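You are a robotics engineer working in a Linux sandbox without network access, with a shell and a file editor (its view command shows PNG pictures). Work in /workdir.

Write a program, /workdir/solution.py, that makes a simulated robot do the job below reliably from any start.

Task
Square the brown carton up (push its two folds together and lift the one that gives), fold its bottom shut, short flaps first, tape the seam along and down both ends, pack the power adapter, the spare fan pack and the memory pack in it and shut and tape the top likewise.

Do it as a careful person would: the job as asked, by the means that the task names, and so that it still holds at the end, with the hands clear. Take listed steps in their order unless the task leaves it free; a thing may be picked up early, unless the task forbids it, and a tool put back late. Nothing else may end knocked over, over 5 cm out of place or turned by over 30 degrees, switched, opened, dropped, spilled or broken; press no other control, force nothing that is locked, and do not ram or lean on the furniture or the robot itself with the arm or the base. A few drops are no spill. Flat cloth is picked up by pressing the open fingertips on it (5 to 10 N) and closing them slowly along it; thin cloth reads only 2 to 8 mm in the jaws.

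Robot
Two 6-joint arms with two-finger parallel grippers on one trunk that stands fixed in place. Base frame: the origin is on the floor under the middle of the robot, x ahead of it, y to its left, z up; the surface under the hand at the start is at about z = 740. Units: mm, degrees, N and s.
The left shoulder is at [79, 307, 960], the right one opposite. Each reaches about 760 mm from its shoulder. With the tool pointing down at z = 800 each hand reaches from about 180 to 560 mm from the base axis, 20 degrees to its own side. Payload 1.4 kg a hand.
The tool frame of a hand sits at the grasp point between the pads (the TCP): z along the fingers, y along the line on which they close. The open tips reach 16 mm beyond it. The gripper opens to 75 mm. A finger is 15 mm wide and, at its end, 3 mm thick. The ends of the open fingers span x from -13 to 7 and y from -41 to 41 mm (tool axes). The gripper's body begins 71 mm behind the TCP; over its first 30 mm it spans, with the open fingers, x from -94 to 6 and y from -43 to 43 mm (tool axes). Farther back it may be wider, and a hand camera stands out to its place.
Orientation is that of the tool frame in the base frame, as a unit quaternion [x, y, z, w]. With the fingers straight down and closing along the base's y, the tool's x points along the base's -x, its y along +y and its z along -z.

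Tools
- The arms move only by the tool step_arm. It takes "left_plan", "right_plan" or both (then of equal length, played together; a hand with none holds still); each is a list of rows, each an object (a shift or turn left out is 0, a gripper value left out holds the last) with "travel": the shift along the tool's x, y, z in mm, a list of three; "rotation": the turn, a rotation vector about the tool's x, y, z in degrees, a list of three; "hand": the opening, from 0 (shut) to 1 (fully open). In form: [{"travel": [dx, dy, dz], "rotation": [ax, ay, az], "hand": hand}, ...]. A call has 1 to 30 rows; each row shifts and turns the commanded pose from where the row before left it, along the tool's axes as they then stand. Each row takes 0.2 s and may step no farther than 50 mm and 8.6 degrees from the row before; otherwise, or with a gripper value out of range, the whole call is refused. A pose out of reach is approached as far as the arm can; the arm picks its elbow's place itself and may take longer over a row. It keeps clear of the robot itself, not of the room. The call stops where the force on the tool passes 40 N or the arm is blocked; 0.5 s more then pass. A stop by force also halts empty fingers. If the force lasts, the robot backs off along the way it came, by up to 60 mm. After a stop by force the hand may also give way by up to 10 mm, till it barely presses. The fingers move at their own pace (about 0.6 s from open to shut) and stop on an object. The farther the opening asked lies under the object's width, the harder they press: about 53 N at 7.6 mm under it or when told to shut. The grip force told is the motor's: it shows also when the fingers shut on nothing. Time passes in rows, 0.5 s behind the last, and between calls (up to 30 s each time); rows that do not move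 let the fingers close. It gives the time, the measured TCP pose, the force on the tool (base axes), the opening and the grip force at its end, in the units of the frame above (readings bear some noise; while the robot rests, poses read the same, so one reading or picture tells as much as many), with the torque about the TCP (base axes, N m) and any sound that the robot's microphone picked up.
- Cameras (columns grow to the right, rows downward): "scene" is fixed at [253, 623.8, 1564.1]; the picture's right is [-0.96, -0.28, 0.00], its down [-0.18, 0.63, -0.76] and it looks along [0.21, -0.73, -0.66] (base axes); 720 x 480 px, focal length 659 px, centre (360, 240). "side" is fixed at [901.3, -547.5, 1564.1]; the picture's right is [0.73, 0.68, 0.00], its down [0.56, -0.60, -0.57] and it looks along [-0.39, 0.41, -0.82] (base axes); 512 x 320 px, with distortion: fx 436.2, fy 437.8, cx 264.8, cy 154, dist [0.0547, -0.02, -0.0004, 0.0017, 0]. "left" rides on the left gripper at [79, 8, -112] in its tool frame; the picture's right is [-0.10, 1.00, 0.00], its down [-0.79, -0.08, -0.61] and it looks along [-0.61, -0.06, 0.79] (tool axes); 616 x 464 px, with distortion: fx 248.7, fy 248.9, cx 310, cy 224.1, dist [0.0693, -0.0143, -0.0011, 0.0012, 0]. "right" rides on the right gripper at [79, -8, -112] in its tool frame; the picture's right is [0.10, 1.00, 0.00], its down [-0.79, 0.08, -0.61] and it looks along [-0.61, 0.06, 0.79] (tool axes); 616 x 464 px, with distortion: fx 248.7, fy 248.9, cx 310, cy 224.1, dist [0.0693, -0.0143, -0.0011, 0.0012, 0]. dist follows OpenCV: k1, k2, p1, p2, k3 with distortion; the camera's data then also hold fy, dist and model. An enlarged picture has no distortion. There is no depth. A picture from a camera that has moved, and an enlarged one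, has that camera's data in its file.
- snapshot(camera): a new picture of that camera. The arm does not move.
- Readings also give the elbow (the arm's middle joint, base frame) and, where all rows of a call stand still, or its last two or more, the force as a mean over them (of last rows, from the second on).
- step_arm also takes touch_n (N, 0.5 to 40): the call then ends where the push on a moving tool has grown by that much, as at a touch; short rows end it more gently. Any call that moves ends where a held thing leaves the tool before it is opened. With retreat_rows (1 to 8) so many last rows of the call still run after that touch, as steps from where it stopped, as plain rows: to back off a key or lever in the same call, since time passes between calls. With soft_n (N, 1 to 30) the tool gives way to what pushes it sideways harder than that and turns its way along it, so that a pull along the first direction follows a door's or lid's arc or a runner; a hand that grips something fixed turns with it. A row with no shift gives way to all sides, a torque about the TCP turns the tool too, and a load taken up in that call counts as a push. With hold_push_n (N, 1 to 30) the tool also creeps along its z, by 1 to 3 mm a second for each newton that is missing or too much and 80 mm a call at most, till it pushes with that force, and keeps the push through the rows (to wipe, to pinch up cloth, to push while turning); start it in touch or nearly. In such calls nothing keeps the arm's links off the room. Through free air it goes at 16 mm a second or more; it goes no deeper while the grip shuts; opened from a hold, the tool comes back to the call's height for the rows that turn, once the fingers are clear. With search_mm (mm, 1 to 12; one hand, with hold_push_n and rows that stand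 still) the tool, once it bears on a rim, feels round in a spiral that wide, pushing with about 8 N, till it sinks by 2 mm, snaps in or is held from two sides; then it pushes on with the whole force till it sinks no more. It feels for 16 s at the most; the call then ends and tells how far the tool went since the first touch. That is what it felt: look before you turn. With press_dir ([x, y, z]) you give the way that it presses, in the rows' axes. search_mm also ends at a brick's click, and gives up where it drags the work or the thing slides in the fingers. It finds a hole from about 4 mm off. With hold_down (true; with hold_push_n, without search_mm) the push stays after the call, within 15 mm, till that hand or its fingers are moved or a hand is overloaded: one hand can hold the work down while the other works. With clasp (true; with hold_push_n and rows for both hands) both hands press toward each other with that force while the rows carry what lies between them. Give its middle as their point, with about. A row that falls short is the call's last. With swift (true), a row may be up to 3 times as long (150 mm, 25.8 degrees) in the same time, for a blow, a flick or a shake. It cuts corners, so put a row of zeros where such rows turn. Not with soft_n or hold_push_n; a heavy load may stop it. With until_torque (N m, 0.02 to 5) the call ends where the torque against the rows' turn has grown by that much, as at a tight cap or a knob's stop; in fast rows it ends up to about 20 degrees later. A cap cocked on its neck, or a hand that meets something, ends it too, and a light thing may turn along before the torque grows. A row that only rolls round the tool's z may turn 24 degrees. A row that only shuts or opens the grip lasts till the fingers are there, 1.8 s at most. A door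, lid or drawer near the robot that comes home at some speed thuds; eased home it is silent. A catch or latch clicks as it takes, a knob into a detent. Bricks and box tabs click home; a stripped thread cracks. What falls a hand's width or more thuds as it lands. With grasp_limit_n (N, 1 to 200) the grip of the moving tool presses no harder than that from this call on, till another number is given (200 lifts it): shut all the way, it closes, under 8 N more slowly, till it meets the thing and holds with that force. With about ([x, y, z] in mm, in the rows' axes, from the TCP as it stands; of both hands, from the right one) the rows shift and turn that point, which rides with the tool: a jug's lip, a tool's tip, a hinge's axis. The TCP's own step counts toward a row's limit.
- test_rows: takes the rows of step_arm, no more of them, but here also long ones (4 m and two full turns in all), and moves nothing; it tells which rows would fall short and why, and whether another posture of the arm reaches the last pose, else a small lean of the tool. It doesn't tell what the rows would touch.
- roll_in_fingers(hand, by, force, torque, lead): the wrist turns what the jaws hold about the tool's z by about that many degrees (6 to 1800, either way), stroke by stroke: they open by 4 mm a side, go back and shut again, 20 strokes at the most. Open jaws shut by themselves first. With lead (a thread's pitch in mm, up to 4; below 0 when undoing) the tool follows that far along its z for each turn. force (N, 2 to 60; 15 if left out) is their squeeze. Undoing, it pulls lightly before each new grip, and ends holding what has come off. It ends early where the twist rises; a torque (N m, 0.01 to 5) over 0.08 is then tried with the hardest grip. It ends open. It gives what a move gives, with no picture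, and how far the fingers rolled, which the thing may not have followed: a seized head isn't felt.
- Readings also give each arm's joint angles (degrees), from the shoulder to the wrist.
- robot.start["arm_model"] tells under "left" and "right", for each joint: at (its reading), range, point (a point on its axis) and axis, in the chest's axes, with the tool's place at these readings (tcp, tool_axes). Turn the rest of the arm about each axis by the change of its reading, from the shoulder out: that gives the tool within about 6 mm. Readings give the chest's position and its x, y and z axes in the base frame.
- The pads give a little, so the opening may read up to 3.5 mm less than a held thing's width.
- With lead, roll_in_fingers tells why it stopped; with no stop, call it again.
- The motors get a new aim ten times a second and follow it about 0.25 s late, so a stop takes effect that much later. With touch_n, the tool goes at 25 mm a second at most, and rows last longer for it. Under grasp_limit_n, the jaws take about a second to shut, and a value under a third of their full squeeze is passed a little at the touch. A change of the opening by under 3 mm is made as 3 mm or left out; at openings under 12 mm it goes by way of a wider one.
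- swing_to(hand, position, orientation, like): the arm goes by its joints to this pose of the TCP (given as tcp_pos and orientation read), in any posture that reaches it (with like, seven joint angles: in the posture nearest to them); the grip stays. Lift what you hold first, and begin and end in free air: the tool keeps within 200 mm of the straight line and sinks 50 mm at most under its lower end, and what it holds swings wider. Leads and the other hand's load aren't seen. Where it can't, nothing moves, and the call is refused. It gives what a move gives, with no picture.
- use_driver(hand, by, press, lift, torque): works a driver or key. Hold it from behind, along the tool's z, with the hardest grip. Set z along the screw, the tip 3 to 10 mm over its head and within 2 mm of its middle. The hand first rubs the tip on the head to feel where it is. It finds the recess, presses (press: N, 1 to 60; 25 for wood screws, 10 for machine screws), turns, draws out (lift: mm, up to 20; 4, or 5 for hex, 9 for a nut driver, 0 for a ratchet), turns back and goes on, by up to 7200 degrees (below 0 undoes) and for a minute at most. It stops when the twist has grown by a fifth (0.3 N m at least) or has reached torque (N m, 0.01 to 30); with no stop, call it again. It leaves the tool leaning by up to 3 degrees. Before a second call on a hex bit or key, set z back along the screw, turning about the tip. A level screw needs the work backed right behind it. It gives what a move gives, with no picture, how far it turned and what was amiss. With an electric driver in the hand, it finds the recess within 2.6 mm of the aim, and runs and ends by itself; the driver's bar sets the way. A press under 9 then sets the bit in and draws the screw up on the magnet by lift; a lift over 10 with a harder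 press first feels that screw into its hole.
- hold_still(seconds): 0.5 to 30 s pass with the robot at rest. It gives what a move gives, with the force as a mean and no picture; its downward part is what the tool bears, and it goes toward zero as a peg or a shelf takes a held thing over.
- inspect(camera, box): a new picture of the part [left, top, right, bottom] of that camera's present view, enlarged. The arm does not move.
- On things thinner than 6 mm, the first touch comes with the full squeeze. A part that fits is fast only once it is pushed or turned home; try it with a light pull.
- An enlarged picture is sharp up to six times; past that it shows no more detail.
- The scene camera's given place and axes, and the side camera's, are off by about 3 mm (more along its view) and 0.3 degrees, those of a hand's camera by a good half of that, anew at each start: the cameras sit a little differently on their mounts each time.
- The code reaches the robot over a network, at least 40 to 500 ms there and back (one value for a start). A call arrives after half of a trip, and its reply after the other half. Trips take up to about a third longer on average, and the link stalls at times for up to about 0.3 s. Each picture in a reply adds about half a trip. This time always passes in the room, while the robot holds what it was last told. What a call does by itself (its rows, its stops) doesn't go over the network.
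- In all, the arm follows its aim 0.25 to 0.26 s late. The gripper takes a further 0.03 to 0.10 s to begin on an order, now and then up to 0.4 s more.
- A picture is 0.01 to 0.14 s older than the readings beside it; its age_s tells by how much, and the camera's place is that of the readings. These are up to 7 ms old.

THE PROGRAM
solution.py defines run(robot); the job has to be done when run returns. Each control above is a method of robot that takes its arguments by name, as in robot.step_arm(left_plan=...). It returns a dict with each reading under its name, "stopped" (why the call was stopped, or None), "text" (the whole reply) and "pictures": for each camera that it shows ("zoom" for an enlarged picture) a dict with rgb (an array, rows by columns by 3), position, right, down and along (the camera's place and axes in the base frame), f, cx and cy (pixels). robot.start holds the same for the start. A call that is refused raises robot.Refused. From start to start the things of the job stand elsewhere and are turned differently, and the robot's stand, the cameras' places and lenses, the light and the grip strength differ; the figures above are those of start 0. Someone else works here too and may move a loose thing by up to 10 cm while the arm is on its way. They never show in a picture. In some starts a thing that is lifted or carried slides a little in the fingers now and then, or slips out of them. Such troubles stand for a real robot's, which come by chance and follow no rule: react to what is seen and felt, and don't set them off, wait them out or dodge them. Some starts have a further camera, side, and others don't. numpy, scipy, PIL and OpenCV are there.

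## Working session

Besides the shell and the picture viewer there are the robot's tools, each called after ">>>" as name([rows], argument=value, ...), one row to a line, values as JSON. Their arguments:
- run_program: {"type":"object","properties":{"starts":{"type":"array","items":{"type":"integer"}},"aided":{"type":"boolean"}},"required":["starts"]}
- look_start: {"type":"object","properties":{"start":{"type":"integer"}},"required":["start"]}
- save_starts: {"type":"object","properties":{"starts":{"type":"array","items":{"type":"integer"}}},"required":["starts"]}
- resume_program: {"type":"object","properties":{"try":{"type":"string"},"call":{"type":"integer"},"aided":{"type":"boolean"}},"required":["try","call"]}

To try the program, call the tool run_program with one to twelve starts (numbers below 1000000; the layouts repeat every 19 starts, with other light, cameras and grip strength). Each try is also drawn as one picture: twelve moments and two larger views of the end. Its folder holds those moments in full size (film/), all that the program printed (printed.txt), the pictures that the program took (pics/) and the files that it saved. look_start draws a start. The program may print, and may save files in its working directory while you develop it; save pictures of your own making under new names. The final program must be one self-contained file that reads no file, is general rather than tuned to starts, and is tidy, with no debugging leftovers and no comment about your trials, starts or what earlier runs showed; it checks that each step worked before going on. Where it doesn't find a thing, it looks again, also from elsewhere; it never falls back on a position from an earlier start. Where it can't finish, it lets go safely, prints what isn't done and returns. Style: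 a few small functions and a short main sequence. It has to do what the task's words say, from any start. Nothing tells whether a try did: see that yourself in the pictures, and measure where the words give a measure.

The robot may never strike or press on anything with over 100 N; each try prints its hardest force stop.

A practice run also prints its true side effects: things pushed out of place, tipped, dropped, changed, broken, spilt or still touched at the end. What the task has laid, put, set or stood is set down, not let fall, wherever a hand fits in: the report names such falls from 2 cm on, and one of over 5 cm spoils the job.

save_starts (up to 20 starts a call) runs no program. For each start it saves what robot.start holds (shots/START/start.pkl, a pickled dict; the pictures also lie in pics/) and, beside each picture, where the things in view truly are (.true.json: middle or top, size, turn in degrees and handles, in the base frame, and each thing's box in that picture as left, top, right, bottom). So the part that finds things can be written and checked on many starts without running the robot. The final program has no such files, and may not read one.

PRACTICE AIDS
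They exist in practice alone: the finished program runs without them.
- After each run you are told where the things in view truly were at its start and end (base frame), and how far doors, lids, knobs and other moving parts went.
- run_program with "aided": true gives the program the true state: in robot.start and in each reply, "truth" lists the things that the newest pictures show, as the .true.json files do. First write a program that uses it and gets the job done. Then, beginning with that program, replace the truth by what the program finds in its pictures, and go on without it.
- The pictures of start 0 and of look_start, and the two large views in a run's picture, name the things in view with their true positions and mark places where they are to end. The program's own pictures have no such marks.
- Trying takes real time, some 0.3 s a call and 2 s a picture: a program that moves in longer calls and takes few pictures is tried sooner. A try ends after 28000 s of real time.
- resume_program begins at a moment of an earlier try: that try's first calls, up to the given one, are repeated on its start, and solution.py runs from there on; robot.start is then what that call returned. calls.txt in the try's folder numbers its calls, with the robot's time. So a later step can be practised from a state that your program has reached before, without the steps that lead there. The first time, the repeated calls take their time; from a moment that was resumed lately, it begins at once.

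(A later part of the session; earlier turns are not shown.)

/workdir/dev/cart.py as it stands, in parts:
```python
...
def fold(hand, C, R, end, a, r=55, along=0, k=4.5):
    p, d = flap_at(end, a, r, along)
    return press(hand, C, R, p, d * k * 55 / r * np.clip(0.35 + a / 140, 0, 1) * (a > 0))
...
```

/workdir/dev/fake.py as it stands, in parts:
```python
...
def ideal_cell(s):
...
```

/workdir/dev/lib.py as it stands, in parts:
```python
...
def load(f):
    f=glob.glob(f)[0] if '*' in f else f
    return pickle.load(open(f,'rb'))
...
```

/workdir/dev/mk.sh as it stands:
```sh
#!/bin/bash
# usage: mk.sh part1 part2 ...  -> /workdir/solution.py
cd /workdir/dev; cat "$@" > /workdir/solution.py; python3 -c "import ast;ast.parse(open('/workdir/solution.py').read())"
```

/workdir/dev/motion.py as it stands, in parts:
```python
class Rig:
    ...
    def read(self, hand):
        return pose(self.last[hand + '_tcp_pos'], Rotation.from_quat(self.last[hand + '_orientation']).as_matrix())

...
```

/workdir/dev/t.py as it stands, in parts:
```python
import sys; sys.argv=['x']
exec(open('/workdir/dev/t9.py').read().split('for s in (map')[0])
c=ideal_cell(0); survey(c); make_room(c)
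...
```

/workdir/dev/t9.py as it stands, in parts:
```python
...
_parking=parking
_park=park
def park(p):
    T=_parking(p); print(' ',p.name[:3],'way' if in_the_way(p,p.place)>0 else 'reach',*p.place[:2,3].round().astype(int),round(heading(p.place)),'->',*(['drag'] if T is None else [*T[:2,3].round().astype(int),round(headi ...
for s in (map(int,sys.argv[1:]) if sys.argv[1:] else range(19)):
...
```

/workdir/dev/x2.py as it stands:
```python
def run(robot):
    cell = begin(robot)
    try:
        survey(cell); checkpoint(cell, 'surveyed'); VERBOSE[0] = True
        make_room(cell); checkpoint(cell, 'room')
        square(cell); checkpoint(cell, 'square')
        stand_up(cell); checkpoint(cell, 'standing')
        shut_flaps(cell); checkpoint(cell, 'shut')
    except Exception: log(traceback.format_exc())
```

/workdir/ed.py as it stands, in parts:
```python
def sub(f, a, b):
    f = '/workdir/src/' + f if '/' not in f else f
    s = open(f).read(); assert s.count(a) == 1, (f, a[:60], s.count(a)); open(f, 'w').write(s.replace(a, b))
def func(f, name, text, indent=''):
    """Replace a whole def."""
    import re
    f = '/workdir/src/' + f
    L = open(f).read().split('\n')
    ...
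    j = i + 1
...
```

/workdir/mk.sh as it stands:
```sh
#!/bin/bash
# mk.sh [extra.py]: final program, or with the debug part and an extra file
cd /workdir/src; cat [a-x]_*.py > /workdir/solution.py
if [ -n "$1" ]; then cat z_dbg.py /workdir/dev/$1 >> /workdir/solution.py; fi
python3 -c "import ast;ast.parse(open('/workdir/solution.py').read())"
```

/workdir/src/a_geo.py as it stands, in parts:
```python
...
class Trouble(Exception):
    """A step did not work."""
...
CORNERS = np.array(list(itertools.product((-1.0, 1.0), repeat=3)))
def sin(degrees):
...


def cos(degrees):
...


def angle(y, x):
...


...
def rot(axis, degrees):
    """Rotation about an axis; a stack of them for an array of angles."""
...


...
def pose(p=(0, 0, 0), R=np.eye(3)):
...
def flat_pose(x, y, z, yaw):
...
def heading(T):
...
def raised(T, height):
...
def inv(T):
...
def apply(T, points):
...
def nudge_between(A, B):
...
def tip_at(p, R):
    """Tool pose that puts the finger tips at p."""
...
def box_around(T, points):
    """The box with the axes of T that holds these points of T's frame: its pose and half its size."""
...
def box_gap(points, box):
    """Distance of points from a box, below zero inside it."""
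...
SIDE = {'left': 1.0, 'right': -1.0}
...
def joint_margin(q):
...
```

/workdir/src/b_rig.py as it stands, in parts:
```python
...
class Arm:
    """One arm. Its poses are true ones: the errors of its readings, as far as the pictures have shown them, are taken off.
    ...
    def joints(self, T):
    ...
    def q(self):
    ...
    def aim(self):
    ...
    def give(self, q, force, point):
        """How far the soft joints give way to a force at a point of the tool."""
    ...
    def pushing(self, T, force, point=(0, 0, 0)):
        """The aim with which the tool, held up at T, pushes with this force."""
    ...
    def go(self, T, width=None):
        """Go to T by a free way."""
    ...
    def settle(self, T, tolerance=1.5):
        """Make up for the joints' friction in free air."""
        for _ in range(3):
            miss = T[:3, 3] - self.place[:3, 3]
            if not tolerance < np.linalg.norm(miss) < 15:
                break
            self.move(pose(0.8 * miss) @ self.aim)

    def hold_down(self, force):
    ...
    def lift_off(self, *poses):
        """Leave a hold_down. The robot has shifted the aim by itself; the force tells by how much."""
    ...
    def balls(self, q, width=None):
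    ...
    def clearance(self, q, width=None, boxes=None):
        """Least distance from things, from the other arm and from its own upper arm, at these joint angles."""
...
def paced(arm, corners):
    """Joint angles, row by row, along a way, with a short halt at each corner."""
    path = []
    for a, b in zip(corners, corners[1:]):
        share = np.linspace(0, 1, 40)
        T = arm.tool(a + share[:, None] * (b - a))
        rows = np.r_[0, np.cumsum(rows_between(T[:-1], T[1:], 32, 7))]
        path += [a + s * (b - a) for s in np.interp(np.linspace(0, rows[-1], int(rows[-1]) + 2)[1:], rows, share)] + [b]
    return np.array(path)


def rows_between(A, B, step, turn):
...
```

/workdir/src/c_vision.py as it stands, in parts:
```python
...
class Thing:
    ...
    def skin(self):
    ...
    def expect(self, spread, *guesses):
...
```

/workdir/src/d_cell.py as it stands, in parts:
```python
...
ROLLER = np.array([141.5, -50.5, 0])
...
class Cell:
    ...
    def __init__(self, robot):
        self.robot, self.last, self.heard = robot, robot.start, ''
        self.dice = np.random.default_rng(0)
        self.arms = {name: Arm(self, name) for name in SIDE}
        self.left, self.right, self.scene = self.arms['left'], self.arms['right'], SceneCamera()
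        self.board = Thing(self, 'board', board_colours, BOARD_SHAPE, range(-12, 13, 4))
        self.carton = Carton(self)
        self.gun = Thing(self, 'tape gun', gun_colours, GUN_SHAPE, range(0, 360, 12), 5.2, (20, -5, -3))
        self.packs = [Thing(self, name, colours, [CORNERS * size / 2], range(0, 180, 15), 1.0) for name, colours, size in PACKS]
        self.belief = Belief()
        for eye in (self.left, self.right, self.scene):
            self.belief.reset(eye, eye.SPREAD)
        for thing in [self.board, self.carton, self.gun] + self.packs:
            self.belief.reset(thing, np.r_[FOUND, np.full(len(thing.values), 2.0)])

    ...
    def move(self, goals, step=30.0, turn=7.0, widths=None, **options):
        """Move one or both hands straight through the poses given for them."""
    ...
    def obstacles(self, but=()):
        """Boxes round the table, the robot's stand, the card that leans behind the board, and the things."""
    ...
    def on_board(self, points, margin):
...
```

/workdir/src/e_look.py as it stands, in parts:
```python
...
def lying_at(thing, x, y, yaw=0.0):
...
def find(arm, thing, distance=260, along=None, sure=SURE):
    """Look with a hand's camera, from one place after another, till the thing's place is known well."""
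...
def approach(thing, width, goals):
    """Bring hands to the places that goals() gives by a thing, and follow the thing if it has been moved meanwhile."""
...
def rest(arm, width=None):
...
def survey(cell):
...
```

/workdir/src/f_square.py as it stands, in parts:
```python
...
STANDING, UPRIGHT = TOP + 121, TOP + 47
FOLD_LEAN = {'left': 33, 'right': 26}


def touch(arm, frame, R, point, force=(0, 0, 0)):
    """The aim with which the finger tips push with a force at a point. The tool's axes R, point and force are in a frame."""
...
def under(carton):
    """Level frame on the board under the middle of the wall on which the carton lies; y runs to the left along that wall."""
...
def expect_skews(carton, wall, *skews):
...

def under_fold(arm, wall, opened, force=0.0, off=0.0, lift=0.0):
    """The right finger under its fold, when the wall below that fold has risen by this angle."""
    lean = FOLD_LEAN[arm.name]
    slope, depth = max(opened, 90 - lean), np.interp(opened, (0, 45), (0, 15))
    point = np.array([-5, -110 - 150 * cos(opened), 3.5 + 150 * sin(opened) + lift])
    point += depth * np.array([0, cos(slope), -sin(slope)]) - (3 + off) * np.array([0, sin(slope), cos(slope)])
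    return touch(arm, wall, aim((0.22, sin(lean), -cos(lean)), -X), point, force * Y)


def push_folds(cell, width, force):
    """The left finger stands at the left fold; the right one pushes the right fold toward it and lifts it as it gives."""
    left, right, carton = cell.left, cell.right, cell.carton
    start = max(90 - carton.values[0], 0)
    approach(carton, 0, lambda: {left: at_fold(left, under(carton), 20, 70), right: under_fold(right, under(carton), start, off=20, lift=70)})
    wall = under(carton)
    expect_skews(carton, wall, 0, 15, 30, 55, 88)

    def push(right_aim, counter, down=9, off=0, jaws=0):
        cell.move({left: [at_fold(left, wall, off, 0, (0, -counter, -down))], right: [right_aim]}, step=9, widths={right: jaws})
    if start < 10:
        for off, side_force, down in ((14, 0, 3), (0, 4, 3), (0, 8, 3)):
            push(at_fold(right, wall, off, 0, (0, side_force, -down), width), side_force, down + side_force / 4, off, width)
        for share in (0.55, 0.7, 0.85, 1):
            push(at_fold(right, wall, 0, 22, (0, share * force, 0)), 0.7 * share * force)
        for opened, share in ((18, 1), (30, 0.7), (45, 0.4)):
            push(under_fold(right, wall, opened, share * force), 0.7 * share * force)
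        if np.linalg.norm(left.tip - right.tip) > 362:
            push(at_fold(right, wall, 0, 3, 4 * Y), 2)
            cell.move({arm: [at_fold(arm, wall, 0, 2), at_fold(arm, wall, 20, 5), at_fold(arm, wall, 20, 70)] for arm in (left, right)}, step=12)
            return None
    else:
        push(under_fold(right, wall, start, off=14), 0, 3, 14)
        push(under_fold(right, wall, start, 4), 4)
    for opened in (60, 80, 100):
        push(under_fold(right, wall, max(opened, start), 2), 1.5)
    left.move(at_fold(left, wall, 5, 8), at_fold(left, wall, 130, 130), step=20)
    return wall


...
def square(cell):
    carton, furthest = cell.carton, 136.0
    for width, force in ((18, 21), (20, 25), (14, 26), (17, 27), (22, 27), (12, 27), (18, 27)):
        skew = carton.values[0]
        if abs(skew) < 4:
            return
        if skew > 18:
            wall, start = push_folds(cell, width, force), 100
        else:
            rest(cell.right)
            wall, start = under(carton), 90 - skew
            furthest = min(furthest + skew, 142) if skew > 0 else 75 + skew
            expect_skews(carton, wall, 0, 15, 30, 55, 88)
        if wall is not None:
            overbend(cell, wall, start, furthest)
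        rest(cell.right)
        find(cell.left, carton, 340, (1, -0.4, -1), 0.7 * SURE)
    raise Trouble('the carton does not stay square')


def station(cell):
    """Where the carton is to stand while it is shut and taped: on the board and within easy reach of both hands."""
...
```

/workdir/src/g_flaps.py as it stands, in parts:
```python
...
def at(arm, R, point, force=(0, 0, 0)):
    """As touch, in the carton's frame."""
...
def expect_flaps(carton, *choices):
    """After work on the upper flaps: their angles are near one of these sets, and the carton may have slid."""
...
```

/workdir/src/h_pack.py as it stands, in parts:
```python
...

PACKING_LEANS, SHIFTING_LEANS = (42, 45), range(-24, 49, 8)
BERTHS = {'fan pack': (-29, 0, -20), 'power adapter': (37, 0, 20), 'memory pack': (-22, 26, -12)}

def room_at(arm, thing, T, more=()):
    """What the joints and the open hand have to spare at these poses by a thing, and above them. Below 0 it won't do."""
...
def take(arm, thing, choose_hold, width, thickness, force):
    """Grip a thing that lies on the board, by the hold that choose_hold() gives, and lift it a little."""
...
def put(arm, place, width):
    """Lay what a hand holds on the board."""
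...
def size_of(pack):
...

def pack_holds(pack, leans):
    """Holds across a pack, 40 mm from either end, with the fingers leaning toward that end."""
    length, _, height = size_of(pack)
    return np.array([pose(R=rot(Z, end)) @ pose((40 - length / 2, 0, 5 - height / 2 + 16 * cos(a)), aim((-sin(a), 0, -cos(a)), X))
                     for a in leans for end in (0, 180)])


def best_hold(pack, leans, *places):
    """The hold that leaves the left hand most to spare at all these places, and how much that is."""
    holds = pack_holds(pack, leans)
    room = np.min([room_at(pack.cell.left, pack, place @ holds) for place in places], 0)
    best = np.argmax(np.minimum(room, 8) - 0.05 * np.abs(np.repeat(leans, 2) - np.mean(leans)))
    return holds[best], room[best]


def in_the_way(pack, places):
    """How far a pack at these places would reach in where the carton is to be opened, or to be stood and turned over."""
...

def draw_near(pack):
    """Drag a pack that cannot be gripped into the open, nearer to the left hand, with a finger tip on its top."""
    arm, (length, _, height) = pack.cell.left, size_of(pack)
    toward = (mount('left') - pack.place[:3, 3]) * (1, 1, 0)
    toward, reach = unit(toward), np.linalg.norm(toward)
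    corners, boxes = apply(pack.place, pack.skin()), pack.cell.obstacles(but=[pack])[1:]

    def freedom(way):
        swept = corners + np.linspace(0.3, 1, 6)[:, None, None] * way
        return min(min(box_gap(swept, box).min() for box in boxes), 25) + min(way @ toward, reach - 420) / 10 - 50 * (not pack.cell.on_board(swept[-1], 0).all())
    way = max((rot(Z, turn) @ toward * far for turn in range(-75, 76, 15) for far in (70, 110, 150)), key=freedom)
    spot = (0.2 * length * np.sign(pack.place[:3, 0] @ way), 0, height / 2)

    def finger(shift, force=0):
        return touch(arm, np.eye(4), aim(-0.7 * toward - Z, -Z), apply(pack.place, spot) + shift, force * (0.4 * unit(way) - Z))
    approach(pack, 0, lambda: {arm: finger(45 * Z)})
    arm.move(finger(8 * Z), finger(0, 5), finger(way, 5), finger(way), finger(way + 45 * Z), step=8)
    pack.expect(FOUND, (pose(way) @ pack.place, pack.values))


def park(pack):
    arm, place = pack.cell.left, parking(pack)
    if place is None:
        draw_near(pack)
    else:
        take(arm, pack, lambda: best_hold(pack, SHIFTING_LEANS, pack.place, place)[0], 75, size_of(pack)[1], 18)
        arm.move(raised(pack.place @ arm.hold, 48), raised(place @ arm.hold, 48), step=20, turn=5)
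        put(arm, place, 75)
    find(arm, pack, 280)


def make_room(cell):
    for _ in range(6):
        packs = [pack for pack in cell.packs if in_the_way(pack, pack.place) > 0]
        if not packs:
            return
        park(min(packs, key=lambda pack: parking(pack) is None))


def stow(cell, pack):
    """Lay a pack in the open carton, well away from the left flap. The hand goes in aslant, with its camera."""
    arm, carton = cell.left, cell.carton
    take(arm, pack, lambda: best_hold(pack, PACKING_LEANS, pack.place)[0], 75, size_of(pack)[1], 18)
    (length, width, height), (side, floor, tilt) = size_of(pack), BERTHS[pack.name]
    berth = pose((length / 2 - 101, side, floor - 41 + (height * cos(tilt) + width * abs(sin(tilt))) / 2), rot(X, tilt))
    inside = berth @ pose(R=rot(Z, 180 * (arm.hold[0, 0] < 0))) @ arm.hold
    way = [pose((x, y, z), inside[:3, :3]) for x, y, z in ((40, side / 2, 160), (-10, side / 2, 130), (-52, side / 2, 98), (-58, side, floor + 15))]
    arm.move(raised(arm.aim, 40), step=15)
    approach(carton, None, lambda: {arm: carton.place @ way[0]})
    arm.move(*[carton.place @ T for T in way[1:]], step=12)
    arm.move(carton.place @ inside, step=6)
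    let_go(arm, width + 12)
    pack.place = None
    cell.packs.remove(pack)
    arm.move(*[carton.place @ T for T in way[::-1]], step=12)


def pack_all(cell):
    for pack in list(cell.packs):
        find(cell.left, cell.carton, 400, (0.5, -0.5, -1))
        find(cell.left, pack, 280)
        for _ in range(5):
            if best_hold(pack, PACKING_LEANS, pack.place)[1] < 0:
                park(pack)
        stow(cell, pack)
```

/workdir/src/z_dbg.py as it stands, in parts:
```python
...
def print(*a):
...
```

```bash
cd /workdir && python3 - <<'E'
exec(open('ed.py').read())
func('f_square.py','at_fold','''
def at_left_fold(arm, wall, off, height, force=(0, 0, 0)):
    """The left finger at its fold. Leaning so, with its tip on the board, it meets the fold at the height of the crease."""
    return touch(arm, wall, aim((0.22, -sin(33), -cos(33)), -X), (-5, 112.5 + off, 1.5 + height), force)
''')
func('f_square.py','under_fold','''
def at_right_fold(arm, wall, lean, opened, force=(0, 0), off=0.0, lift=0.0):
    """The right finger's flank at its fold, when the wall below that fold has risen by this angle."""
    slope, depth = max(opened, 90), np.interp(opened, (2, 45), (8.5, 15))
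    point = np.array([-5, -110 - 150 * cos(opened), 3.5 + 150 * sin(opened) + lift])
    point += depth * np.array([0, cos(slope), -sin(slope)]) - (4 + off) * np.array([0, sin(slope), cos(slope)])
    return touch(arm, wall, aim((0.15, sin(lean), -cos(lean)), -X), point, (0, *force))
''')
func('f_square.py','push_folds','''
def push_folds(cell, lean, force):
    """The left finger stands at the left fold; the right one pushes the right fold toward it and lifts it as it gives.

    Returns the frame under the carton, or None if the folds did not give."""
    left, right, carton = cell.left, cell.right, cell.carton
    start = max(90 - carton.values[0], 2)
    approach(carton, 0, lambda: {left: at_left_fold(left, under(carton), 20, 70),
                                 right: at_right_fold(right, under(carton), lean, start, off=20, lift=70)})
    wall = under(carton)
    expect_skews(carton, wall, 0, 15, 30, 55, 88)

    def push(*stages, off=0, lift=0):
        cell.move({left: [at_left_fold(left, wall, off, lift, (0, -0.75 * f, -min(3 + 0.35 * f, 9))) for _, f in stages],
                   right: [at_right_fold(right, wall, lean, a, (f, -2 * (a < 3)), off, lift) for a, f in stages]}, step=8)
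    push((start, 0), off=14)
    if start < 20:
        push((start, 4), (start, 9), *[(max(a, start), force) for a in (5, 12, 24)], (35, 0.7 * force), (45, 0.4 * force))
        if np.linalg.norm(left.tip - right.tip) > 360:
            push((20, 6), (2, 5), (2, 0))
            push((2, 0), off=15, lift=60)
            return None
    else:
        push((start, 4), (start + 10, 6))
    push(*[(max(a, start + 10), 2) for a in (60, 80, 100)])
    left.move(at_left_fold(left, wall, 5, 8), at_left_fold(left, wall, 130, 130), step=20)
    return wall
''')
sub('f_square.py',"FOLD_LEAN = {'left': 33, 'right': 26}\n","")
sub('f_square.py',"for width, force in ((18, 21), (20, 25), (14, 26), (17, 27), (22, 27), (12, 27), (18, 27)):","for lean, force in ((3, 22), (0, 25), (6, 25), (-3, 26), (3, 27), (8, 27), (0, 27)):")
sub('f_square.py',"push_folds(cell, width, force)","push_folds(cell, lean, force)")

func('h_pack.py','draw_near','')
sub('h_pack.py',"PACKING_LEANS, SHIFTING_LEANS = (42, 45), range(-24, 49, 8)\n","")
func('h_pack.py','pack_holds','''
def pack_holds(pack, leans=(42, 45), tilts=(0,)):
    """Holds across a pack, the plainest first. The fingers lean along it, and may be tilted across it by a share of what it allows."""
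    length, width, height = size_of(pack)
    return np.array([pose((0, 0, max((width / 2 + 12) * abs(sin(tilt)) - 3, 0)), rot(Z, end) @ rot(X, tilt))
                     @ pose((40 - length / 2 if tilt == 0 else 15, 0, 5 - height / 2 + 16 * cos(a)), aim((-sin(a), 0, -cos(a)), X))
                     for tilt in 0.6 * height * np.array(tilts) for a in leans for end in (0, 180)])


def shifting_holds(arm, pack):
    holds = pack_holds(pack, (8, 16, 0, 24, -8, 32, -16, 40, -24, 48), (0, 0.5, -0.5, 1, -1))
    return holds[room_at(arm, pack, pack.place @ holds) > 0][:16]
''')
func('h_pack.py','best_hold','''
def best_hold(arm, pack, holds, *places):
    """The first of the holds that leaves most to spare at all these places."""
    room = np.min([room_at(arm, pack, place @ holds) for place in places], 0) if len(holds) else [-1]
    if max(room) < 0:
        raise Trouble(f'the {pack.name} lies where it cannot be gripped')
    return holds[np.argmax(np.minimum(room, 6))]


def packable(pack, place):
    """Whether the left hand can take a pack from there as it must go into the carton."""
    carton = box_around(station(pack.cell), CORNERS * (120, 90, 121))
    return room_at(pack.cell.left, pack, place @ pack_holds(pack), [carton]).max() > 3
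''')
func('h_pack.py','parking','''
def parking(arm, pack):
    """The best free place to which a hand can shift a pack, to be packed from there; or None."""
    cell, here, holds = pack.cell, pack.place, shifting_holds(arm, pack)
    x, y, turn = (a.ravel() for a in np.meshgrid(np.arange(-150, 151, 25), np.arange(60, 411, 25), np.arange(-90, 91, 15)))
    places = flat_pose(x + cell.board.place[0, 3], y + cell.board.place[1, 3], here[2, 3], heading(here) + turn)
    corners = apply(places, np.vstack([pack.skin() * (a, 1, 1) for a in (1, 0.4, 0)]))
    gaps = np.min([box_gap(corners, box).min(-1) for box in cell.obstacles(but=[pack])[1:]], 0)
    spare = joint_margin(cell.left.joints(places[:, None] @ pack_holds(pack))).max(1)
    cost = np.linalg.norm(places[:, :2, 3] - here[:2, 3], axis=1) + np.abs(turn) + 6 * np.maximum(45 - gaps, 0)
    cost += 6 * np.maximum(45 - spare, 0) + 30 * np.maximum(in_the_way(pack, places) + 12, 0) * (arm is cell.left)
    allowed = (gaps > 15) & cell.on_board(corners, -12).all(-1) & (joint_margin(arm.joints(places[:, None] @ holds)) > 8).any(1)
    best = [k for k in sorted(np.flatnonzero(allowed), key=cost.__getitem__)[:150] if room_at(arm, pack, places[k] @ holds).max() > 3]
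    return places[min(best, key=lambda k: cost[k] + 250 * (not packable(pack, places[k])))] if best else None
''')
func('h_pack.py','park','''
def park(pack):
    """Shift a pack to a better place, if a hand can. Tells whether one could."""
    cell, width = pack.cell, size_of(pack)[1]
    for arm in (cell.left, cell.right):
        place = parking(arm, pack)
        if place is not None:
            take(arm, pack, lambda: best_hold(arm, pack, shifting_holds(arm, pack), pack.place, place), width + 19, width, 18)
            arm.move(raised(pack.place @ arm.hold, 48), raised(place @ arm.hold, 48), step=20, turn=5)
            put(arm, place, width + 19)
            rest(cell.right)
            find(cell.left, pack, 280)
            return True
    return False
''')
func('h_pack.py','make_room','''
def make_room(cell):
    """Shift the packs that lie in the carton's way or beyond the left hand's reach."""
    for _ in range(6):
        if not any(park(pack) for pack in cell.packs if in_the_way(pack, pack.place) > 0 or len(shifting_holds(cell.left, pack)) == 0):
            return
''')
sub('h_pack.py','''    take(arm, pack, lambda: best_hold(pack, PACKING_LEANS, pack.place)[0], 75, size_of(pack)[1], 18)
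    (length, width, height), (side, floor, tilt) = size_of(pack), BERTHS[pack.name]
''','''    (length, width, height), (side, floor, tilt) = size_of(pack), BERTHS[pack.name]
    take(arm, pack, lambda: best_hold(arm, pack, pack_holds(pack), pack.place), width + 19, width, 18)
''')
sub('h_pack.py','''        for _ in range(5):
            if best_hold(pack, PACKING_LEANS, pack.place)[1] < 0:''','''        for _ in range(3):
            if not packable(pack, pack.place):''')
s=open('dev/t9.py').read()
s=s.replace("T=_parking(p); print(","T=_parking(p.cell.left,p); a='L'\n    if T is None: T=_parking(p.cell.right,p); a='R'\n    print(a,").replace("; _park(p)","; return _park(p)").replace("'drag'","'NONE'")
open('dev/t9.py','w').write(s)
E
(for k in "0 1 2 3 4 5 6 7 8" "9 10 11 12 13 14 15 16 17 18"; do python3 dev/t9.py $k > "/tmp/o_${k%% *}" 2>&1 & done; wait; cat /tmp/o_0 /tmp/o_9)
```

```text
L   fan way 492 3 41 -> 379 80 26;R   pow way 619 -30 51 -> 554 5 96;L   pow way 554 5 96 -> 604 30 126; |L   mem reach 507 146 63 -> 504 130 18; OK 0
L   pow way 510 75 116 -> 535 105 146; | OK 1
L   fan way 217 118 -30 -> 310 180 -90;L   pow way 452 132 3 -> 460 155 -42; | OK 2
L   fan way 390 85 -174 -> 431 136 -174;L   pow way 617 122 17 -> 606 136 2; | OK 3
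L   pow way 544 69 89 -> 535 130 44; |L   fan reach 401 140 -109 -> 385 130 -94; OK 4
L   fan way 471 53 15 -> 449 103 0;L   pow way 589 81 3 -> 624 103 3; | OK 5
L   fan way 301 -81 173 -> 335 30 -172;L   pow way 502 -68 3 -> 510 -20 -27; | OK 6
L   fan way 297 154 143 -> 277 189 83; | OK 7
L   fan way 357 -94 177 -> 460 55 177;L   pow way 502 -68 3 -> 260 5 -87;L   mem way 350 10 -99 -> 360 55 -99; | OK 8
L   fan way 429 -16 -25 -> 431 127 -25;R   pow reach 690 -16 81 -> NONE; |R   pow reach 690 -16 81 -> NONE;R   pow reach 690 -16 81 -> NONE;R   pow reach 690 -16 81 -> NONE;9 the power adapter lies where it cannot be gripped [('pack_all', 150), ('stow', 129), ('take', 7), ('take', 17)]
L   fan way 318 -42 47 -> 310 55 77;L   pow way 500 -30 -85 -> 485 55 -70; | OK 10
L   pow way 552 82 3 -> 410 180 -72; |L   fan reach 316 104 -159 -> 335 55 -159; OK 11
L   pow way 542 14 3 -> 324 37 18; | OK 12
L   fan way 398 91 -74 -> 347 127 -89; | OK 13
L   fan way 359 22 -143 -> 385 80 -158;L   pow way 550 10 -151 -> 585 55 164; | OK 14
L   fan way 302 67 -65 -> 330 106 -95; | OK 15
R   fan reach 667 137 -120 -> NONE;L   pow way 643 33 4 -> 429 130 -56;R   fan reach 667 137 -120 -> NONE; |R   fan reach 667 137 -120 -> NONE;R   fan reach 667 137 -120 -> NONE;R   fan reach 667 137 -120 -> NONE;16 the fan pack lies where it cannot be gripped [('pack_all', 150), ('stow', 129), ('take', 7), ('take', 17)]
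L   fan way 333 8 -16 -> 335 55 -1; | OK 17
L   fan way 354 84 31 -> 360 130 31; | OK 18
```

```bash
cd /workdir && cat > dev/t.py <<'E'
import sys; sys.argv=['x']
exec(open('/workdir/dev/t9.py').read().split('for s in (map')[0])
for s,k,arm in ((9,1,'right'),(9,1,'left'),(16,0,'left'),(16,0,'right')):
    c=ideal_cell(s); survey(c); p=c.packs[k]; a=c.arms[arm]
    for lean in (32,40,48,54):
        H=pack_holds(p,(lean,),(1,-1)); T=p.place@H
        m=joint_margin(a.joints(T)); j=m.argmax()
        print(s,arm,lean,a.joints(T[j]).round(),[joint_margin(a.joints(raised(T[j],h))).round() for h in (0,30,60)],a.clearance(a.joints(T[j]),66,c.obstacles(but=[p])[1:]).round(), a.clearance(a.joints(T[j]),66,c.obstacles(but=[p])[:1]).round())
E
python3 dev/t.py
```

```text
9 right 32 [ 22. 101. -16.  63.  71. -59.] [np.float64(-40.0), np.float64(-42.0), np.float64(-45.0)] 20.0 -3.0
9 right 40 [ 20.  97.  -5.  52.  63. -59.] [np.float64(-29.0), np.float64(-31.0), np.float64(-34.0)] 19.0 -1.0
9 right 48 [ 18.  94.   4.  42.  55. -58.] [np.float64(-20.0), np.float64(-21.0), np.float64(-24.0)] 1.0 -1.0
9 right 54 [ 17.  94.   8.  35.  49. -57.] [np.float64(-16.0), np.float64(-16.0), np.float64(-17.0)] 6.0 -1.0
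9 left 32 [ 22. 114. -44.  84.  63. -75.] [np.float64(-68.0), np.float64(-70.0), np.float64(-74.0)] -7.0 -8.0
9 left 40 [ 20. 114. -40.  80.  54. -76.] [np.float64(-64.0), np.float64(-66.0), np.float64(-69.0)] -4.0 -6.0
9 left 48 [ 19. 114. -39.  77.  45. -77.] [np.float64(-63.0), np.float64(-64.0), np.float64(-67.0)] -2.0 -3.0
9 left 54 [ 17. 116. -40.  75.  39. -77.] [np.float64(-64.0), np.float64(-64.0), np.float64(-66.0)] -3.0 -3.0
16 left 32 [ 20.  88.   8.  62. 119.  79.] [np.float64(-16.0), np.float64(-18.0), np.float64(-22.0)] 27.0 1.0
16 left 40 [ 23.  89.   9.  61. 127.  81.] [np.float64(-15.0), np.float64(-17.0), np.float64(-20.0)] 8.0 1.0
16 left 48 [ 25.  90.   8.  60. 136.  83.] [np.float64(-16.0), np.float64(-17.0), np.float64(-20.0)] 1.0 0.0
16 left 54 [ 26.  93.   6.  60. 142.  84.] [np.float64(-18.0), np.float64(-19.0), np.float64(-21.0)] -0.0 -6.0
16 right 32 [ 37. 124. -62.  83.  90. -27.] [np.float64(-86.0), np.float64(-88.0), np.float64(-92.0)] -25.0 -25.0
16 right 40 [ 36. 113. -38.  62.  85. -28.] [np.float64(-62.0), np.float64(-63.0), np.float64(-66.0)] -9.0 -2.0
16 right 48 [ 35. 105. -17.  42.  81. -27.] [np.float64(-41.0), np.float64(-42.0), np.float64(-44.0)] 2.0 1.0
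16 right 54 [ 34. 101.  -5.  29.  78. -27.] [np.float64(-29.0), np.float64(-28.0), np.float64(-30.0)] 1.0 -0.0
```

```bash
cd /workdir && python3 - <<'E'
exec(open('ed.py').read())
func('h_pack.py','pack_holds','''
def pack_holds(pack, leans=(42, 45), slants=((0, 0),)):
    """Holds across a pack, with the fingers leaning along it. For more reach they may be tilted across it and swung aside."""
    length, width, height = size_of(pack)
    return np.array([pose((0, 0, max((width / 2 + 12) * abs(sin(tilt * height)) - 3, 0)), rot(Z, end + swing) @ rot(X, tilt * height))
                     @ pose((12 if swing else 40 - length / 2, 0, 5 - height / 2 + 16 * cos(a)), aim((-sin(a), 0, -cos(a)), X))
                     for tilt, swing in slants for a in leans for end in (0, 180)])
''')
func('h_pack.py','shifting_holds','''
def shifting_holds(arm, pack):
    """The plainest holds by which a hand can take a pack where it lies."""
    holds = pack_holds(pack, (8, 16, 0, 24, -8, 32, -16, 40, -24, 48), ((0, 0), (0, 10), (0, -10), (0.5, 16), (-0.5, -16)))
    return holds[room_at(arm, pack, pack.place @ holds) > 0][:16]
''')
E
python3 dev/t9.py 0 9 16; sed -i 's/(0.5, 16), (-0.5, -16)/(0.5, -16), (-0.5, 16)/' src/h_pack.py;  python3 dev/t9.py 0 9 16
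```

```text
L   fan way 492 3 41 -> 379 80 26;R   pow way 619 -30 51 -> 554 5 96;L   pow way 554 5 96 -> 604 30 126; |L   mem reach 507 146 63 -> 504 130 18; OK 0
L   fan way 429 -16 -25 -> 431 127 -25;R   pow reach 690 -16 81 -> NONE; |R   pow reach 690 -16 81 -> NONE;R   pow reach 690 -16 81 -> NONE;R   pow reach 690 -16 81 -> NONE;9 the power adapter lies where it cannot be gripped [('pack_all', 151), ('stow', 130), ('take', 7), ('take', 17)]
R   fan reach 667 137 -120 -> NONE;L   pow way 643 33 4 -> 429 130 -56;R   fan reach 667 137 -120 -> NONE; |R   fan reach 667 137 -120 -> NONE;R   fan reach 667 137 -120 -> NONE;R   fan reach 667 137 -120 -> NONE;16 the fan pack lies where it cannot be gripped [('pack_all', 151), ('stow', 130), ('take', 7), ('take', 17)]
L   fan way 492 3 41 -> 379 80 26;R   pow way 619 -30 51 -> 554 5 96;L   pow way 554 5 96 -> 604 30 126; |L   mem reach 507 146 63 -> 504 130 18; OK 0
L   fan way 429 -16 -25 -> 431 127 -25;R   pow reach 690 -16 81 -> NONE; |R   pow reach 690 -16 81 -> NONE;R   pow reach 690 -16 81 -> NONE;R   pow reach 690 -16 81 -> NONE;9 the power adapter lies where it cannot be gripped [('pack_all', 151), ('stow', 130), ('take', 7), ('take', 17)]
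L   pow way 643 33 4 -> 429 130 -56; |L   fan reach 667 137 -120 -> 629 80 165; OK 16
```

```bash
cd /workdir && cat > dev/t.py <<'E'
import sys; sys.argv=['x']
exec(open('/workdir/dev/t9.py').read().split('for s in (map')[0])
for s,k,arm in ((9,1,'right'),(16,0,'left')):
    c=ideal_cell(s); survey(c); p=c.packs[k]; a=c.arms[arm]
    for lean in (32,40,48):
      for sl in ((0.5,-16),(-0.5,16),(0.5,16),(-0.5,-16),(0.6,-22),(-0.6,22)):
        H=pack_holds(p,(lean,),(sl,)); T=p.place@H
        m=joint_margin(a.joints(T)); j=m.argmax()
        if m[j]>-8: print(s,arm,lean,sl,a.joints(T[j]).round(),[int(joint_margin(a.joints(raised(T[j],h)))) for h in (0,30,60)],a.clearance(a.joints(T[j]),75,c.obstacles(but=[p])[1:]).round(), a.clearance(a.joints(T[j]),66,c.obstacles(but=[p])[:1]).round())
E
python3 dev/t.py
```

```text
9 right 48 (0.5, -16) [ 20.  84.  26.  25.  66. -41.] [1, 0, -11] -0.0 -1.0
9 right 48 (0.6, -22) [ 22.  77.  41.  13.  73. -37.] [16, 15, 13] 1.0 -1.0
16 left 32 (0.5, -16) [ 19.  78.  30.  46. 112.  61.] [5, 0, -12] 29.0 1.0
16 left 32 (0.6, -22) [ 17.  70.  45.  33. 108.  55.] [21, 18, 14] 25.0 1.0
16 left 40 (0.5, -16) [ 21.  72.  43.  34. 120.  61.] [19, 17, 13] 24.0 1.0
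16 left 40 (0.6, -22) [ 20.  67.  56.  22. 115.  55.] [32, 30, 27] 24.0 1.0
16 left 48 (0.5, -16) [ 23.  70.  51.  25. 128.  61.] [27, 26, 23] 13.0 0.0
16 left 48 (0.6, -22) [ 22.  65.  63.  12. 123.  55.] [39, 38, 36] 21.0 1.0
```

```bash
cd /workdir && sed -i 's/(8, 16, 0, 24, -8, 32, -16, 40, -24, 48), ((0, 0), (0, 10), (0, -10), (0.5, -16), (-0.5, 16)))/(8, 16, 0, 24, -8, 32, -16, 40, -24, 44, 48), SLANTS)/; s/^BERTHS = /SLANTS = ((0, 0), (0, 10), (0, -10), (0.5, -16), (-0.5, 16), (0.6, -24), (-0.6, 24))\nBERTHS = /; s/width + 19/width + 25/g; s/width \/ 2 + 12) \* abs/width \/ 2 + 14) * abs/' src/h_pack.py && python3 dev/t9.py 9 16 && ./mk.sh x2.py
```

```text
L   fan way 429 -16 -25 -> 431 127 -25;R   pow reach 690 -16 81 -> NONE; |R   pow reach 690 -16 81 -> NONE;R   pow reach 690 -16 81 -> NONE;R   pow reach 690 -16 81 -> NONE;9 the power adapter lies where it cannot be gripped [('pack_all', 152), ('stow', 131), ('take', 7), ('take', 18)]
L   pow way 643 33 4 -> 429 130 -56; |L   fan reach 667 137 -120 -> 629 80 165; OK 16
```

```bash
cd /workdir && cat > dev/t.py <<'E'
import sys; sys.argv=['x']
exec(open('/workdir/dev/t9.py').read().split('for s in (map')[0])
c=ideal_cell(9); survey(c); p=c.packs[1]; a=c.right
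for lean in (36,40,44,48):
        H=pack_holds(p,(lean,),((0.6,-24),)); T=p.place@H
        m=joint_margin(a.joints(T)); j=m.argmax(); q=a.joints(T[j]); B,r=a.balls(q,75)
        print(lean,q.round(),[int(joint_margin(a.joints(raised(T[j],h)))) for h in (0,30,60)],[(int((box_gap(B,b)-r).min()),int((box_gap(B,b)-r).argmin())) for b in c.obstacles(but=[p])], room_at(a,p,T))
print(len(shifting_holds(a,p)))
E
python3 dev/t.py
```

```text
36 [ 25.  94.  -0.  46.  84. -36.] [-24, -25, -28] [(-1, 3), (181, 53), (256, 53), (54, 15), (29, 41), (331, 38), (104, 12), (101, 7)] [-362.9  -32.8]
40 [ 24.  90.   9.  37.  81. -36.] [-14, -16, -18] [(-1, 3), (197, 53), (263, 53), (41, 16), (20, 41), (330, 38), (115, 12), (97, 7)] [-372.3  -22.8]
44 [ 23.  81.  30.  22.  78. -36.] [6, 4, -2] [(-1, 3), (233, 53), (271, 53), (36, 16), (11, 41), (327, 38), (119, 12), (98, 7)] [-381.6   -6. ]
48 [ 22.  77.  42.  12.  75. -36.] [17, 17, 14] [(-1, 3), (248, 53), (276, 53), (35, 16), (1, 41), (323, 38), (118, 12), (98, 2)] [-390.6   -0.3]
0
```

```bash
cd /workdir && sed -i 's/-24, 44, 48), SLANTS/-24, 46), SLANTS/' src/h_pack.py && python3 dev/t9.py 9 16 && ./mk.sh x2.py
```

```text
L   fan way 429 -16 -25 -> 431 127 -25;R   pow reach 690 -16 81 -> 581 77 111; | OK 9
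L   pow way 643 33 4 -> 429 130 -56; |L   fan reach 667 137 -120 -> 629 80 165; OK 16
```

```bash
cd /workdir && grep -ho "heard[^]]*" runs/04[4-9]*/printed.txt runs/05[0-3]*/printed.txt runs/04[4-9]*/log.txt runs/05[0-3]*/log.txt 2>/dev/null | cut -c1-100 | sort | uniq -c | sort -rn | head; grep -h "red tape gun" shots/0/pics/*.true.json | head -2 | cut -c1-300; python3 - <<'E'
import json,glob
for t in json.load(open(glob.glob('/workdir/shots/0/pics/*scene.true.json')[0]))['things']:
    if t['name'] in ('red tape gun','brown carton inside','memory pack'): print(t)
E
```

```text
     16 heard: rip'
      4 heard: rip, rip'
      3 heard: rip
      2 heard: snap'
      1 heard: snap
      1 heard: rip, rip', 'stops so far: 2'
{"time_s": 0.0, "things": [{"name": "brown carton", "centre": [474.0, -205.0, 750.0], "size": [220.0, 91.0, 4.0], "yaw": -90.0, "tilt": 0, "foot_top_z": [748.0, 751.0], "box": [1, 241, 52, 280]}, {"name": "power adapter", "centre": [619.0, -30.0, 763.0], "size": [46.0, 108.0, 30.0], "yaw": -39.0, "t
{"time_s": 0.0, "things": [{"name": "brown carton", "centre": [474.0, -205.0, 750.0], "size": [220.0, 91.0, 4.0], "yaw": -90.0, "tilt": 0, "foot_top_z": [748.0, 751.0]}, {"name": "power adapter", "centre": [619.0, -30.0, 763.0], "size": [46.0, 108.0, 30.0], "yaw": -39.0, "tilt": 0, "foot_top_z": [74
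{'name': 'brown carton inside', 'top': [434.0, -205.0, 826.0], 'size': [208.0, 138.0], 'yaw': -90.0}
{'name': 'memory pack', 'centre': [507.0, 146.0, 758.0], 'size': [44.0, 92.0, 20.0], 'yaw': -27.0, 'tilt': 0, 'foot_top_z': [748.0, 768.0], 'box': [244, 401, 283, 448]}
{'name': 'red tape gun', 'centre': [501.0, -589.0, 777.0], 'size': [307.0, 125.0, 58.0], 'yaw': 6.0, 'tilt': 0, 'foot_top_z': [748.0, 806.0], 'handles': [[410.0, -616.0, 777.0]], 'box': [337, 113, 473, 166]}
```

```bash
cd /workdir && cat > src/i_tape.py <<'E'


# ---------------------------------------------------------------- taping

def gun_holds(leans, side):
    return np.array([tip_at((-50, -17.5, -14), aim((sin(a), 0, -cos(a)), side * X)) for a in leans])


TURNING_HOLDS, WORKING_HOLD = gun_holds((25, 15, 33, 40), -1), gun_holds([18], 1)


def shift_gun(cell, place):
    """Lay the gun in another place, by a hold that the wrist can reach however it lies."""
    arm, gun = cell.right, cell.gun
    take(arm, gun, lambda: best_hold(arm, gun, TURNING_HOLDS, gun.place, place), 55, 23, 200)
    put(arm, place, 55)
    find(arm, gun, 300)


def handy_place(cell):
    """The nearest place for the gun from which the right hand can take it in the hold for taping."""
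    arm, gun, here = cell.right, cell.gun, cell.gun.place
    x, y, turn = (a.ravel() for a in np.meshgrid(np.arange(-120, 31, 15), np.arange(-40, 61, 20), np.arange(0, 91, 6)))
    places = flat_pose(here[0, 3] + x, here[1, 3] + y, here[2, 3], heading(here) + turn)
    skin = apply(places, gun.skin())
    gaps = np.min([box_gap(skin, box).min(-1) for box in cell.obstacles(but=[gun])[1:]], 0)
    room = np.minimum(room_at(arm, gun, places @ WORKING_HOLD[0]), np.max([room_at(arm, gun, places @ hold) for hold in TURNING_HOLDS], 0))
    cost = np.hypot(x, y) + turn + 15 * np.maximum(10 - room, 0) + 5 * np.maximum(60 - gaps, 0) + 500 * ~cell.on_board(places[:, :3, 3], 70)
    return places[cost.argmin()]


def take_gun(cell):
    arm, gun = cell.right, cell.gun
    find(arm, gun, 300)
    if cell.gun_home is None:
        cell.gun_home = gun.place
    if room_at(arm, gun, gun.place @ WORKING_HOLD).max() < 2:
        shift_gun(cell, handy_place(cell))
    take(arm, gun, lambda: best_hold(arm, gun, WORKING_HOLD, gun.place), 55, 23, 200)
    arm.move(raised(arm.aim, 45), step=12)


def roller_at(arm, point, nose, force=(0, 0, 0)):
    """The aim with which the gun's roller pushes at a point of the carton's frame, with the gun's nose down by an angle."""
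    C, R = arm.cell.carton.place, rot(Z, 180) @ rot(Y, nose) @ rot(X, 90)
    return arm.pushing(C @ pose(point - R @ ROLLER, R) @ arm.hold, C[:3, :3] @ force, apply(inv(arm.hold), ROLLER))


def hold_long_flaps(cell):
    """The left fingers straddle the seam near its end and press both long flaps shut."""
    arm, R = cell.left, aim((-1, 0, -1.2), -Z)
    approach(cell.carton, 72, lambda: {arm: at(arm, R, (70, 0, 145))})
    arm.move(at(arm, R, (68, 0, 95)), at(arm, R, (68, 0, 70), (0, 0, -4)), step=10)
    arm.move(*[at(arm, R, (68, 0, 52), (0, 0, -5))] * 3, step=6, width=42)
    arm.hold_down(16)


def lay_tape(cell):
    """Roll the tape up the right end, along the seam and down the left end, and cut it there."""
    left, right, aside = cell.left, cell.right, 0.0

    def roll(*legs):
        nonlocal aside
        for x, z, nose, push, press in legs:
            right.move(roller_at(right, (x, aside, z), nose, (push, 0, -press)), step=5, turn=3)
            off = apply(inv(cell.carton.place) @ right.place @ inv(right.hold), ROLLER)[1]
            aside = np.clip(aside - 0.6 * off, -12, 12)
    roll((-150, -20, 96, 0, 0), (-136, -20, 96, 0, 0), (-123, -20, 96, 4, 0), (-123, 10, 96, 5, 0), (-123, 40, 96, 5, 0), (-125, 50, 96, 0, 0),
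         (-122, 66, 88, 0, 0), (-104, 66, 80, 0, 0), (-102, 58, 76, 0, 5), (-80, 58, 71, 1, 8), (-55, 58, 66, 1, 8))
    R = aim((-0.5, 0.7, -0.5), -Z)
    left.lift_off(at(left, aim((-1, 0, -1.2), -Z), (100, -20, 90)))
    left.move(at(left, R, (50, -130, 100)), width=0)
    roll(*[(x, 58, 60 - x / 10, 1.5, 8) for x in (-25, 5, 35, 65, 100)])
    left.move(at(left, R, (10, -58, 70)), at(left, R, (10, -56, 47), (0, 0, -4)), step=10)
    left.hold_down(12)
    roll((115, 58, 46, 1, 4), (136, 44, 40, 0, 0), (133, 28, 24, 0, 0), (122, 28, 24, -4, 0), (122, 3, 24, -4, 0), (122, -22, 24, -4, 0),
         (123, -22, 42, -3, 0), (123, -22, 60, -3, 0), (160, -20, 58, 0, 0))
    left.lift_off(at(left, R, (30, -110, 110)))


def tape(cell):
    left, right, carton, gun = cell.left, cell.right, cell.carton, cell.gun
    rest(left)
    take_gun(cell)
    lay_at = gun.place
    right.go(roller_at(right, (-175, 0, 40), 96))
    hold_long_flaps(cell)
    cell.heard = ''
    lay_tape(cell)
    expect_flaps(carton, (90, 90, 90, 90))
    rest(left)
    right.move(roller_at(right, (170, 0, 110), 60), step=15, turn=4)
    right.go(raised(lay_at @ right.hold, 60))
    put(right, lay_at, 55)
    rest(right)
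    find(left, carton, 380, (0.5, -0.5, -1))


# ---------------------------------------------------------------- turning the carton over

def turn_over(cell):
    """Clasp the carton between two finger tips near its front wall, lift it so that it swings round, and lay it on its taped end."""
    left, right, carton = cell.left, cell.right, cell.carton
    axes = {left: aim((-1, 0, -1), Y), right: rot(X, -58) @ aim((sin(38), 0, -cos(38)), -Y)}

    def tips(frame, gap, y, height, force=0):
        return {arm: touch(arm, frame, R, (SIDE[arm.name] * gap, y, height - 121), (-SIDE[arm.name] * force, 0, force / 16)) for arm, R in axes.items()}

    def both(*stages, step=6):
        poses = [tips(frame, *stage) for stage in stages]
        cell.move({arm: [stage[arm] for stage in poses] for arm in axes}, step=step)
    approach(carton, 0, lambda: tips(carton.place, 160, 55, 105))
    frame = carton.place
    edge = 70 + np.clip((inv(frame) @ station(cell))[1, 3] - 10, -60, 30)
    both((114, 55, 95), (114, 55, 95, 8))
    both(*[(114, y, height, 8) for y, height in ((55, 110), (50, 125), (40, 140), (30, 155), (20, 170), (20, 185), (edge + 25, 172))])
    down = [((0, edge, -4) - rot(X, a) @ (0, -136.5, 71.5))[1:] for a in (108, 118, 130, 142, 155, 168, 180)]
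    both(*[(114, y, height, 8) for y, height in down])
    y, height = down[-1]
    both((114, y, height + 4), (150, y, height + 12), (165, y, height + 60), step=8)
    values = np.r_[-carton.values[0], carton.values[[5, 6, 8, 7, 1, 2, 4, 3]]]
    carton.expect(np.r_[10, 12, 0.7, 0.6, 0.6, 5, 2, np.full(4, 6.0), np.full(4, 0.5)], (frame @ pose((0, edge - 84, UPRIGHT - STANDING)), values))
    rest(right)
    find(left, carton, 380, (0.5, -0.5, -1))
E
python3 - <<'E'
exec(open('/workdir/ed.py').read())
sub('d_cell.py',"self.robot, self.last, self.heard = robot, robot.start, ''","self.robot, self.last, self.heard, self.gun_home = robot, robot.start, '', None")
sub('b_rig.py',"rows_between(T[:-1], T[1:], 32, 7))]","rows_between(T[:-1], T[1:], *((32, 7) if arm.held is None else (20, 4.5))))]")
sub('i_tape.py',"    lay_at = gun.place\n","    lay_at = lying_at(gun, *gun.place[:2, 3], heading(gun.place))\n")
E
cat > dev/t10.py <<'E'
import sys; args=sys.argv[1:]; sys.argv=['x']
exec(open('/workdir/dev/t9.py').read().split('for s in (map')[0])
park=_park
Arm.lift_off=lambda s,*p:s.move(*p)
_rows=Arm.rows; low={}
def rows(self,path,width):
    st=[f.name for f in traceback.extract_stack()]
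    n=[x for x in st if x in ('lay_tape','hold_long_flaps','turn_over','take_gun','tape')]
    if n and 'go' not in st:
        k=n[-1][:6]+self.name[0]; g=self.clearance(path,boxes=self.cell.obstacles(but=[self.cell.carton,self.cell.gun])[(n[-1] in('take_gun','tape')):]).min()
        a,b=low.get(k,(99,99)); low[k]=(min(a,int(joint_margin(path).min())),min(b,int(g)))
    return _rows(self,path,width)
Arm.rows=rows
for s in (map(int,args) if args else range(19)):
    c=ideal_cell(s); t0=time.time(); low.clear()
    try:
        survey(c); make_room(c); rest(c.left); g0=c.gun.place
        c.carton.place=station(c); c.carton.values=np.r_[0,90,90,50,50,np.zeros(4)]
        tape(c); print(s,nudge_between(g0,c.gun.place)[[0,1,5]].round(),end=' '); turn_over(c); print(*[f'{k}{v}' for k,v in low.items()]); low.clear(); c.packs=[]
        c.carton.values[1:5]=90,90,50,50; tape(c); shift_gun(c,c.gun_home); print('     ',*[f'{k}{v}' for k,v in low.items() if min(v)<15])
    except Trouble as e: print(s,e,[(f.name,f.lineno) for f in traceback.extract_tb(e.__traceback__)[1:5]])
E
(for k in "0 1 2 3 6" "9 12 16 17 7"; do python3 dev/t10.py $k > "/tmp/o_${k%% *}" 2>&1 & done; wait; cat /tmp/o_0 /tmp/o_9)
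```

```text
0 [-34.   3.  18.] take_gr(13, 43) hold_ll(45, 80) lay_tar(20, -51) lay_tal(12, -28) taper(13, 32) turn_ol(32, 37) turn_or(12, 6)
      take_gr(14, 71) lay_tar(22, -36) lay_tal(13, -33) taper(14, 42)
1 [-3.  0. 48.] take_gr(26, 41) hold_ll(46, 80) lay_tar(16, -31) lay_tal(12, -6) taper(27, 14) turn_ol(29, 31) turn_or(11, 6)
      lay_tar(18, -21) lay_tal(16, -11)
2 [-2. -0. 48.] take_gr(29, 26) hold_ll(46, 80) lay_tar(16, -31) lay_tal(12, -6) taper(33, 14) turn_ol(29, 31) turn_or(11, 6)
      lay_tar(18, -21) lay_tal(16, -11)
3 [-4.  0. 48.] take_gr(26, 41) hold_ll(45, 80) lay_tar(20, -41) lay_tal(15, -32) taper(27, 33) turn_ol(32, 37) turn_or(11, 6)
      lay_tar(22, -38) lay_tal(12, -34)
6 [-34.   3.   6.] take_gr(15, 43) hold_ll(45, 79) lay_tar(14, -33) lay_tal(15, 7) taper(15, 3) turn_ol(27, 39) turn_or(11, 6)
      lay_tar(16, -19) lay_tal(12, 1)
9 [-34.   2.  30.] take_gr(12, 43) hold_ll(41, 79) lay_tar(25, -45) lay_tal(13, -26) taper(20, 54) turn_ol(40, 49) turn_or(11, 17)
      lay_tar(27, -40) lay_tal(12, -38)
12 [-34.   2.  18.] take_gr(17, 43) hold_ll(46, 80) lay_tar(16, -31) lay_tal(12, -6) taper(17, 14) turn_ol(29, 31) turn_or(11, 6)
      lay_tar(18, -21) lay_tal(16, -11)
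16 [-19.   1.  36.] take_gr(15, 43) hold_ll(41, 79) lay_tar(25, -43) lay_tal(15, -25) taper(17, 53) turn_ol(39, 47) turn_or(12, 27)
      lay_tar(27, -49) lay_tal(12, -45)
17 [-34.   3.  12.] take_gr(14, 43) hold_ll(46, 80) lay_tar(16, -31) lay_tal(12, -6) taper(14, 14) turn_ol(29, 31) turn_or(11, 6)
      lay_tar(18, -21) lay_tal(16, -11)
7 [-3. -0. 48.] take_gr(29, 41) hold_ll(46, 80) lay_tar(16, -31) lay_tal(12, -6) taper(33, 14) turn_ol(29, 31) turn_or(11, 6)
      lay_tar(18, -21) lay_tal(16, -11)
```

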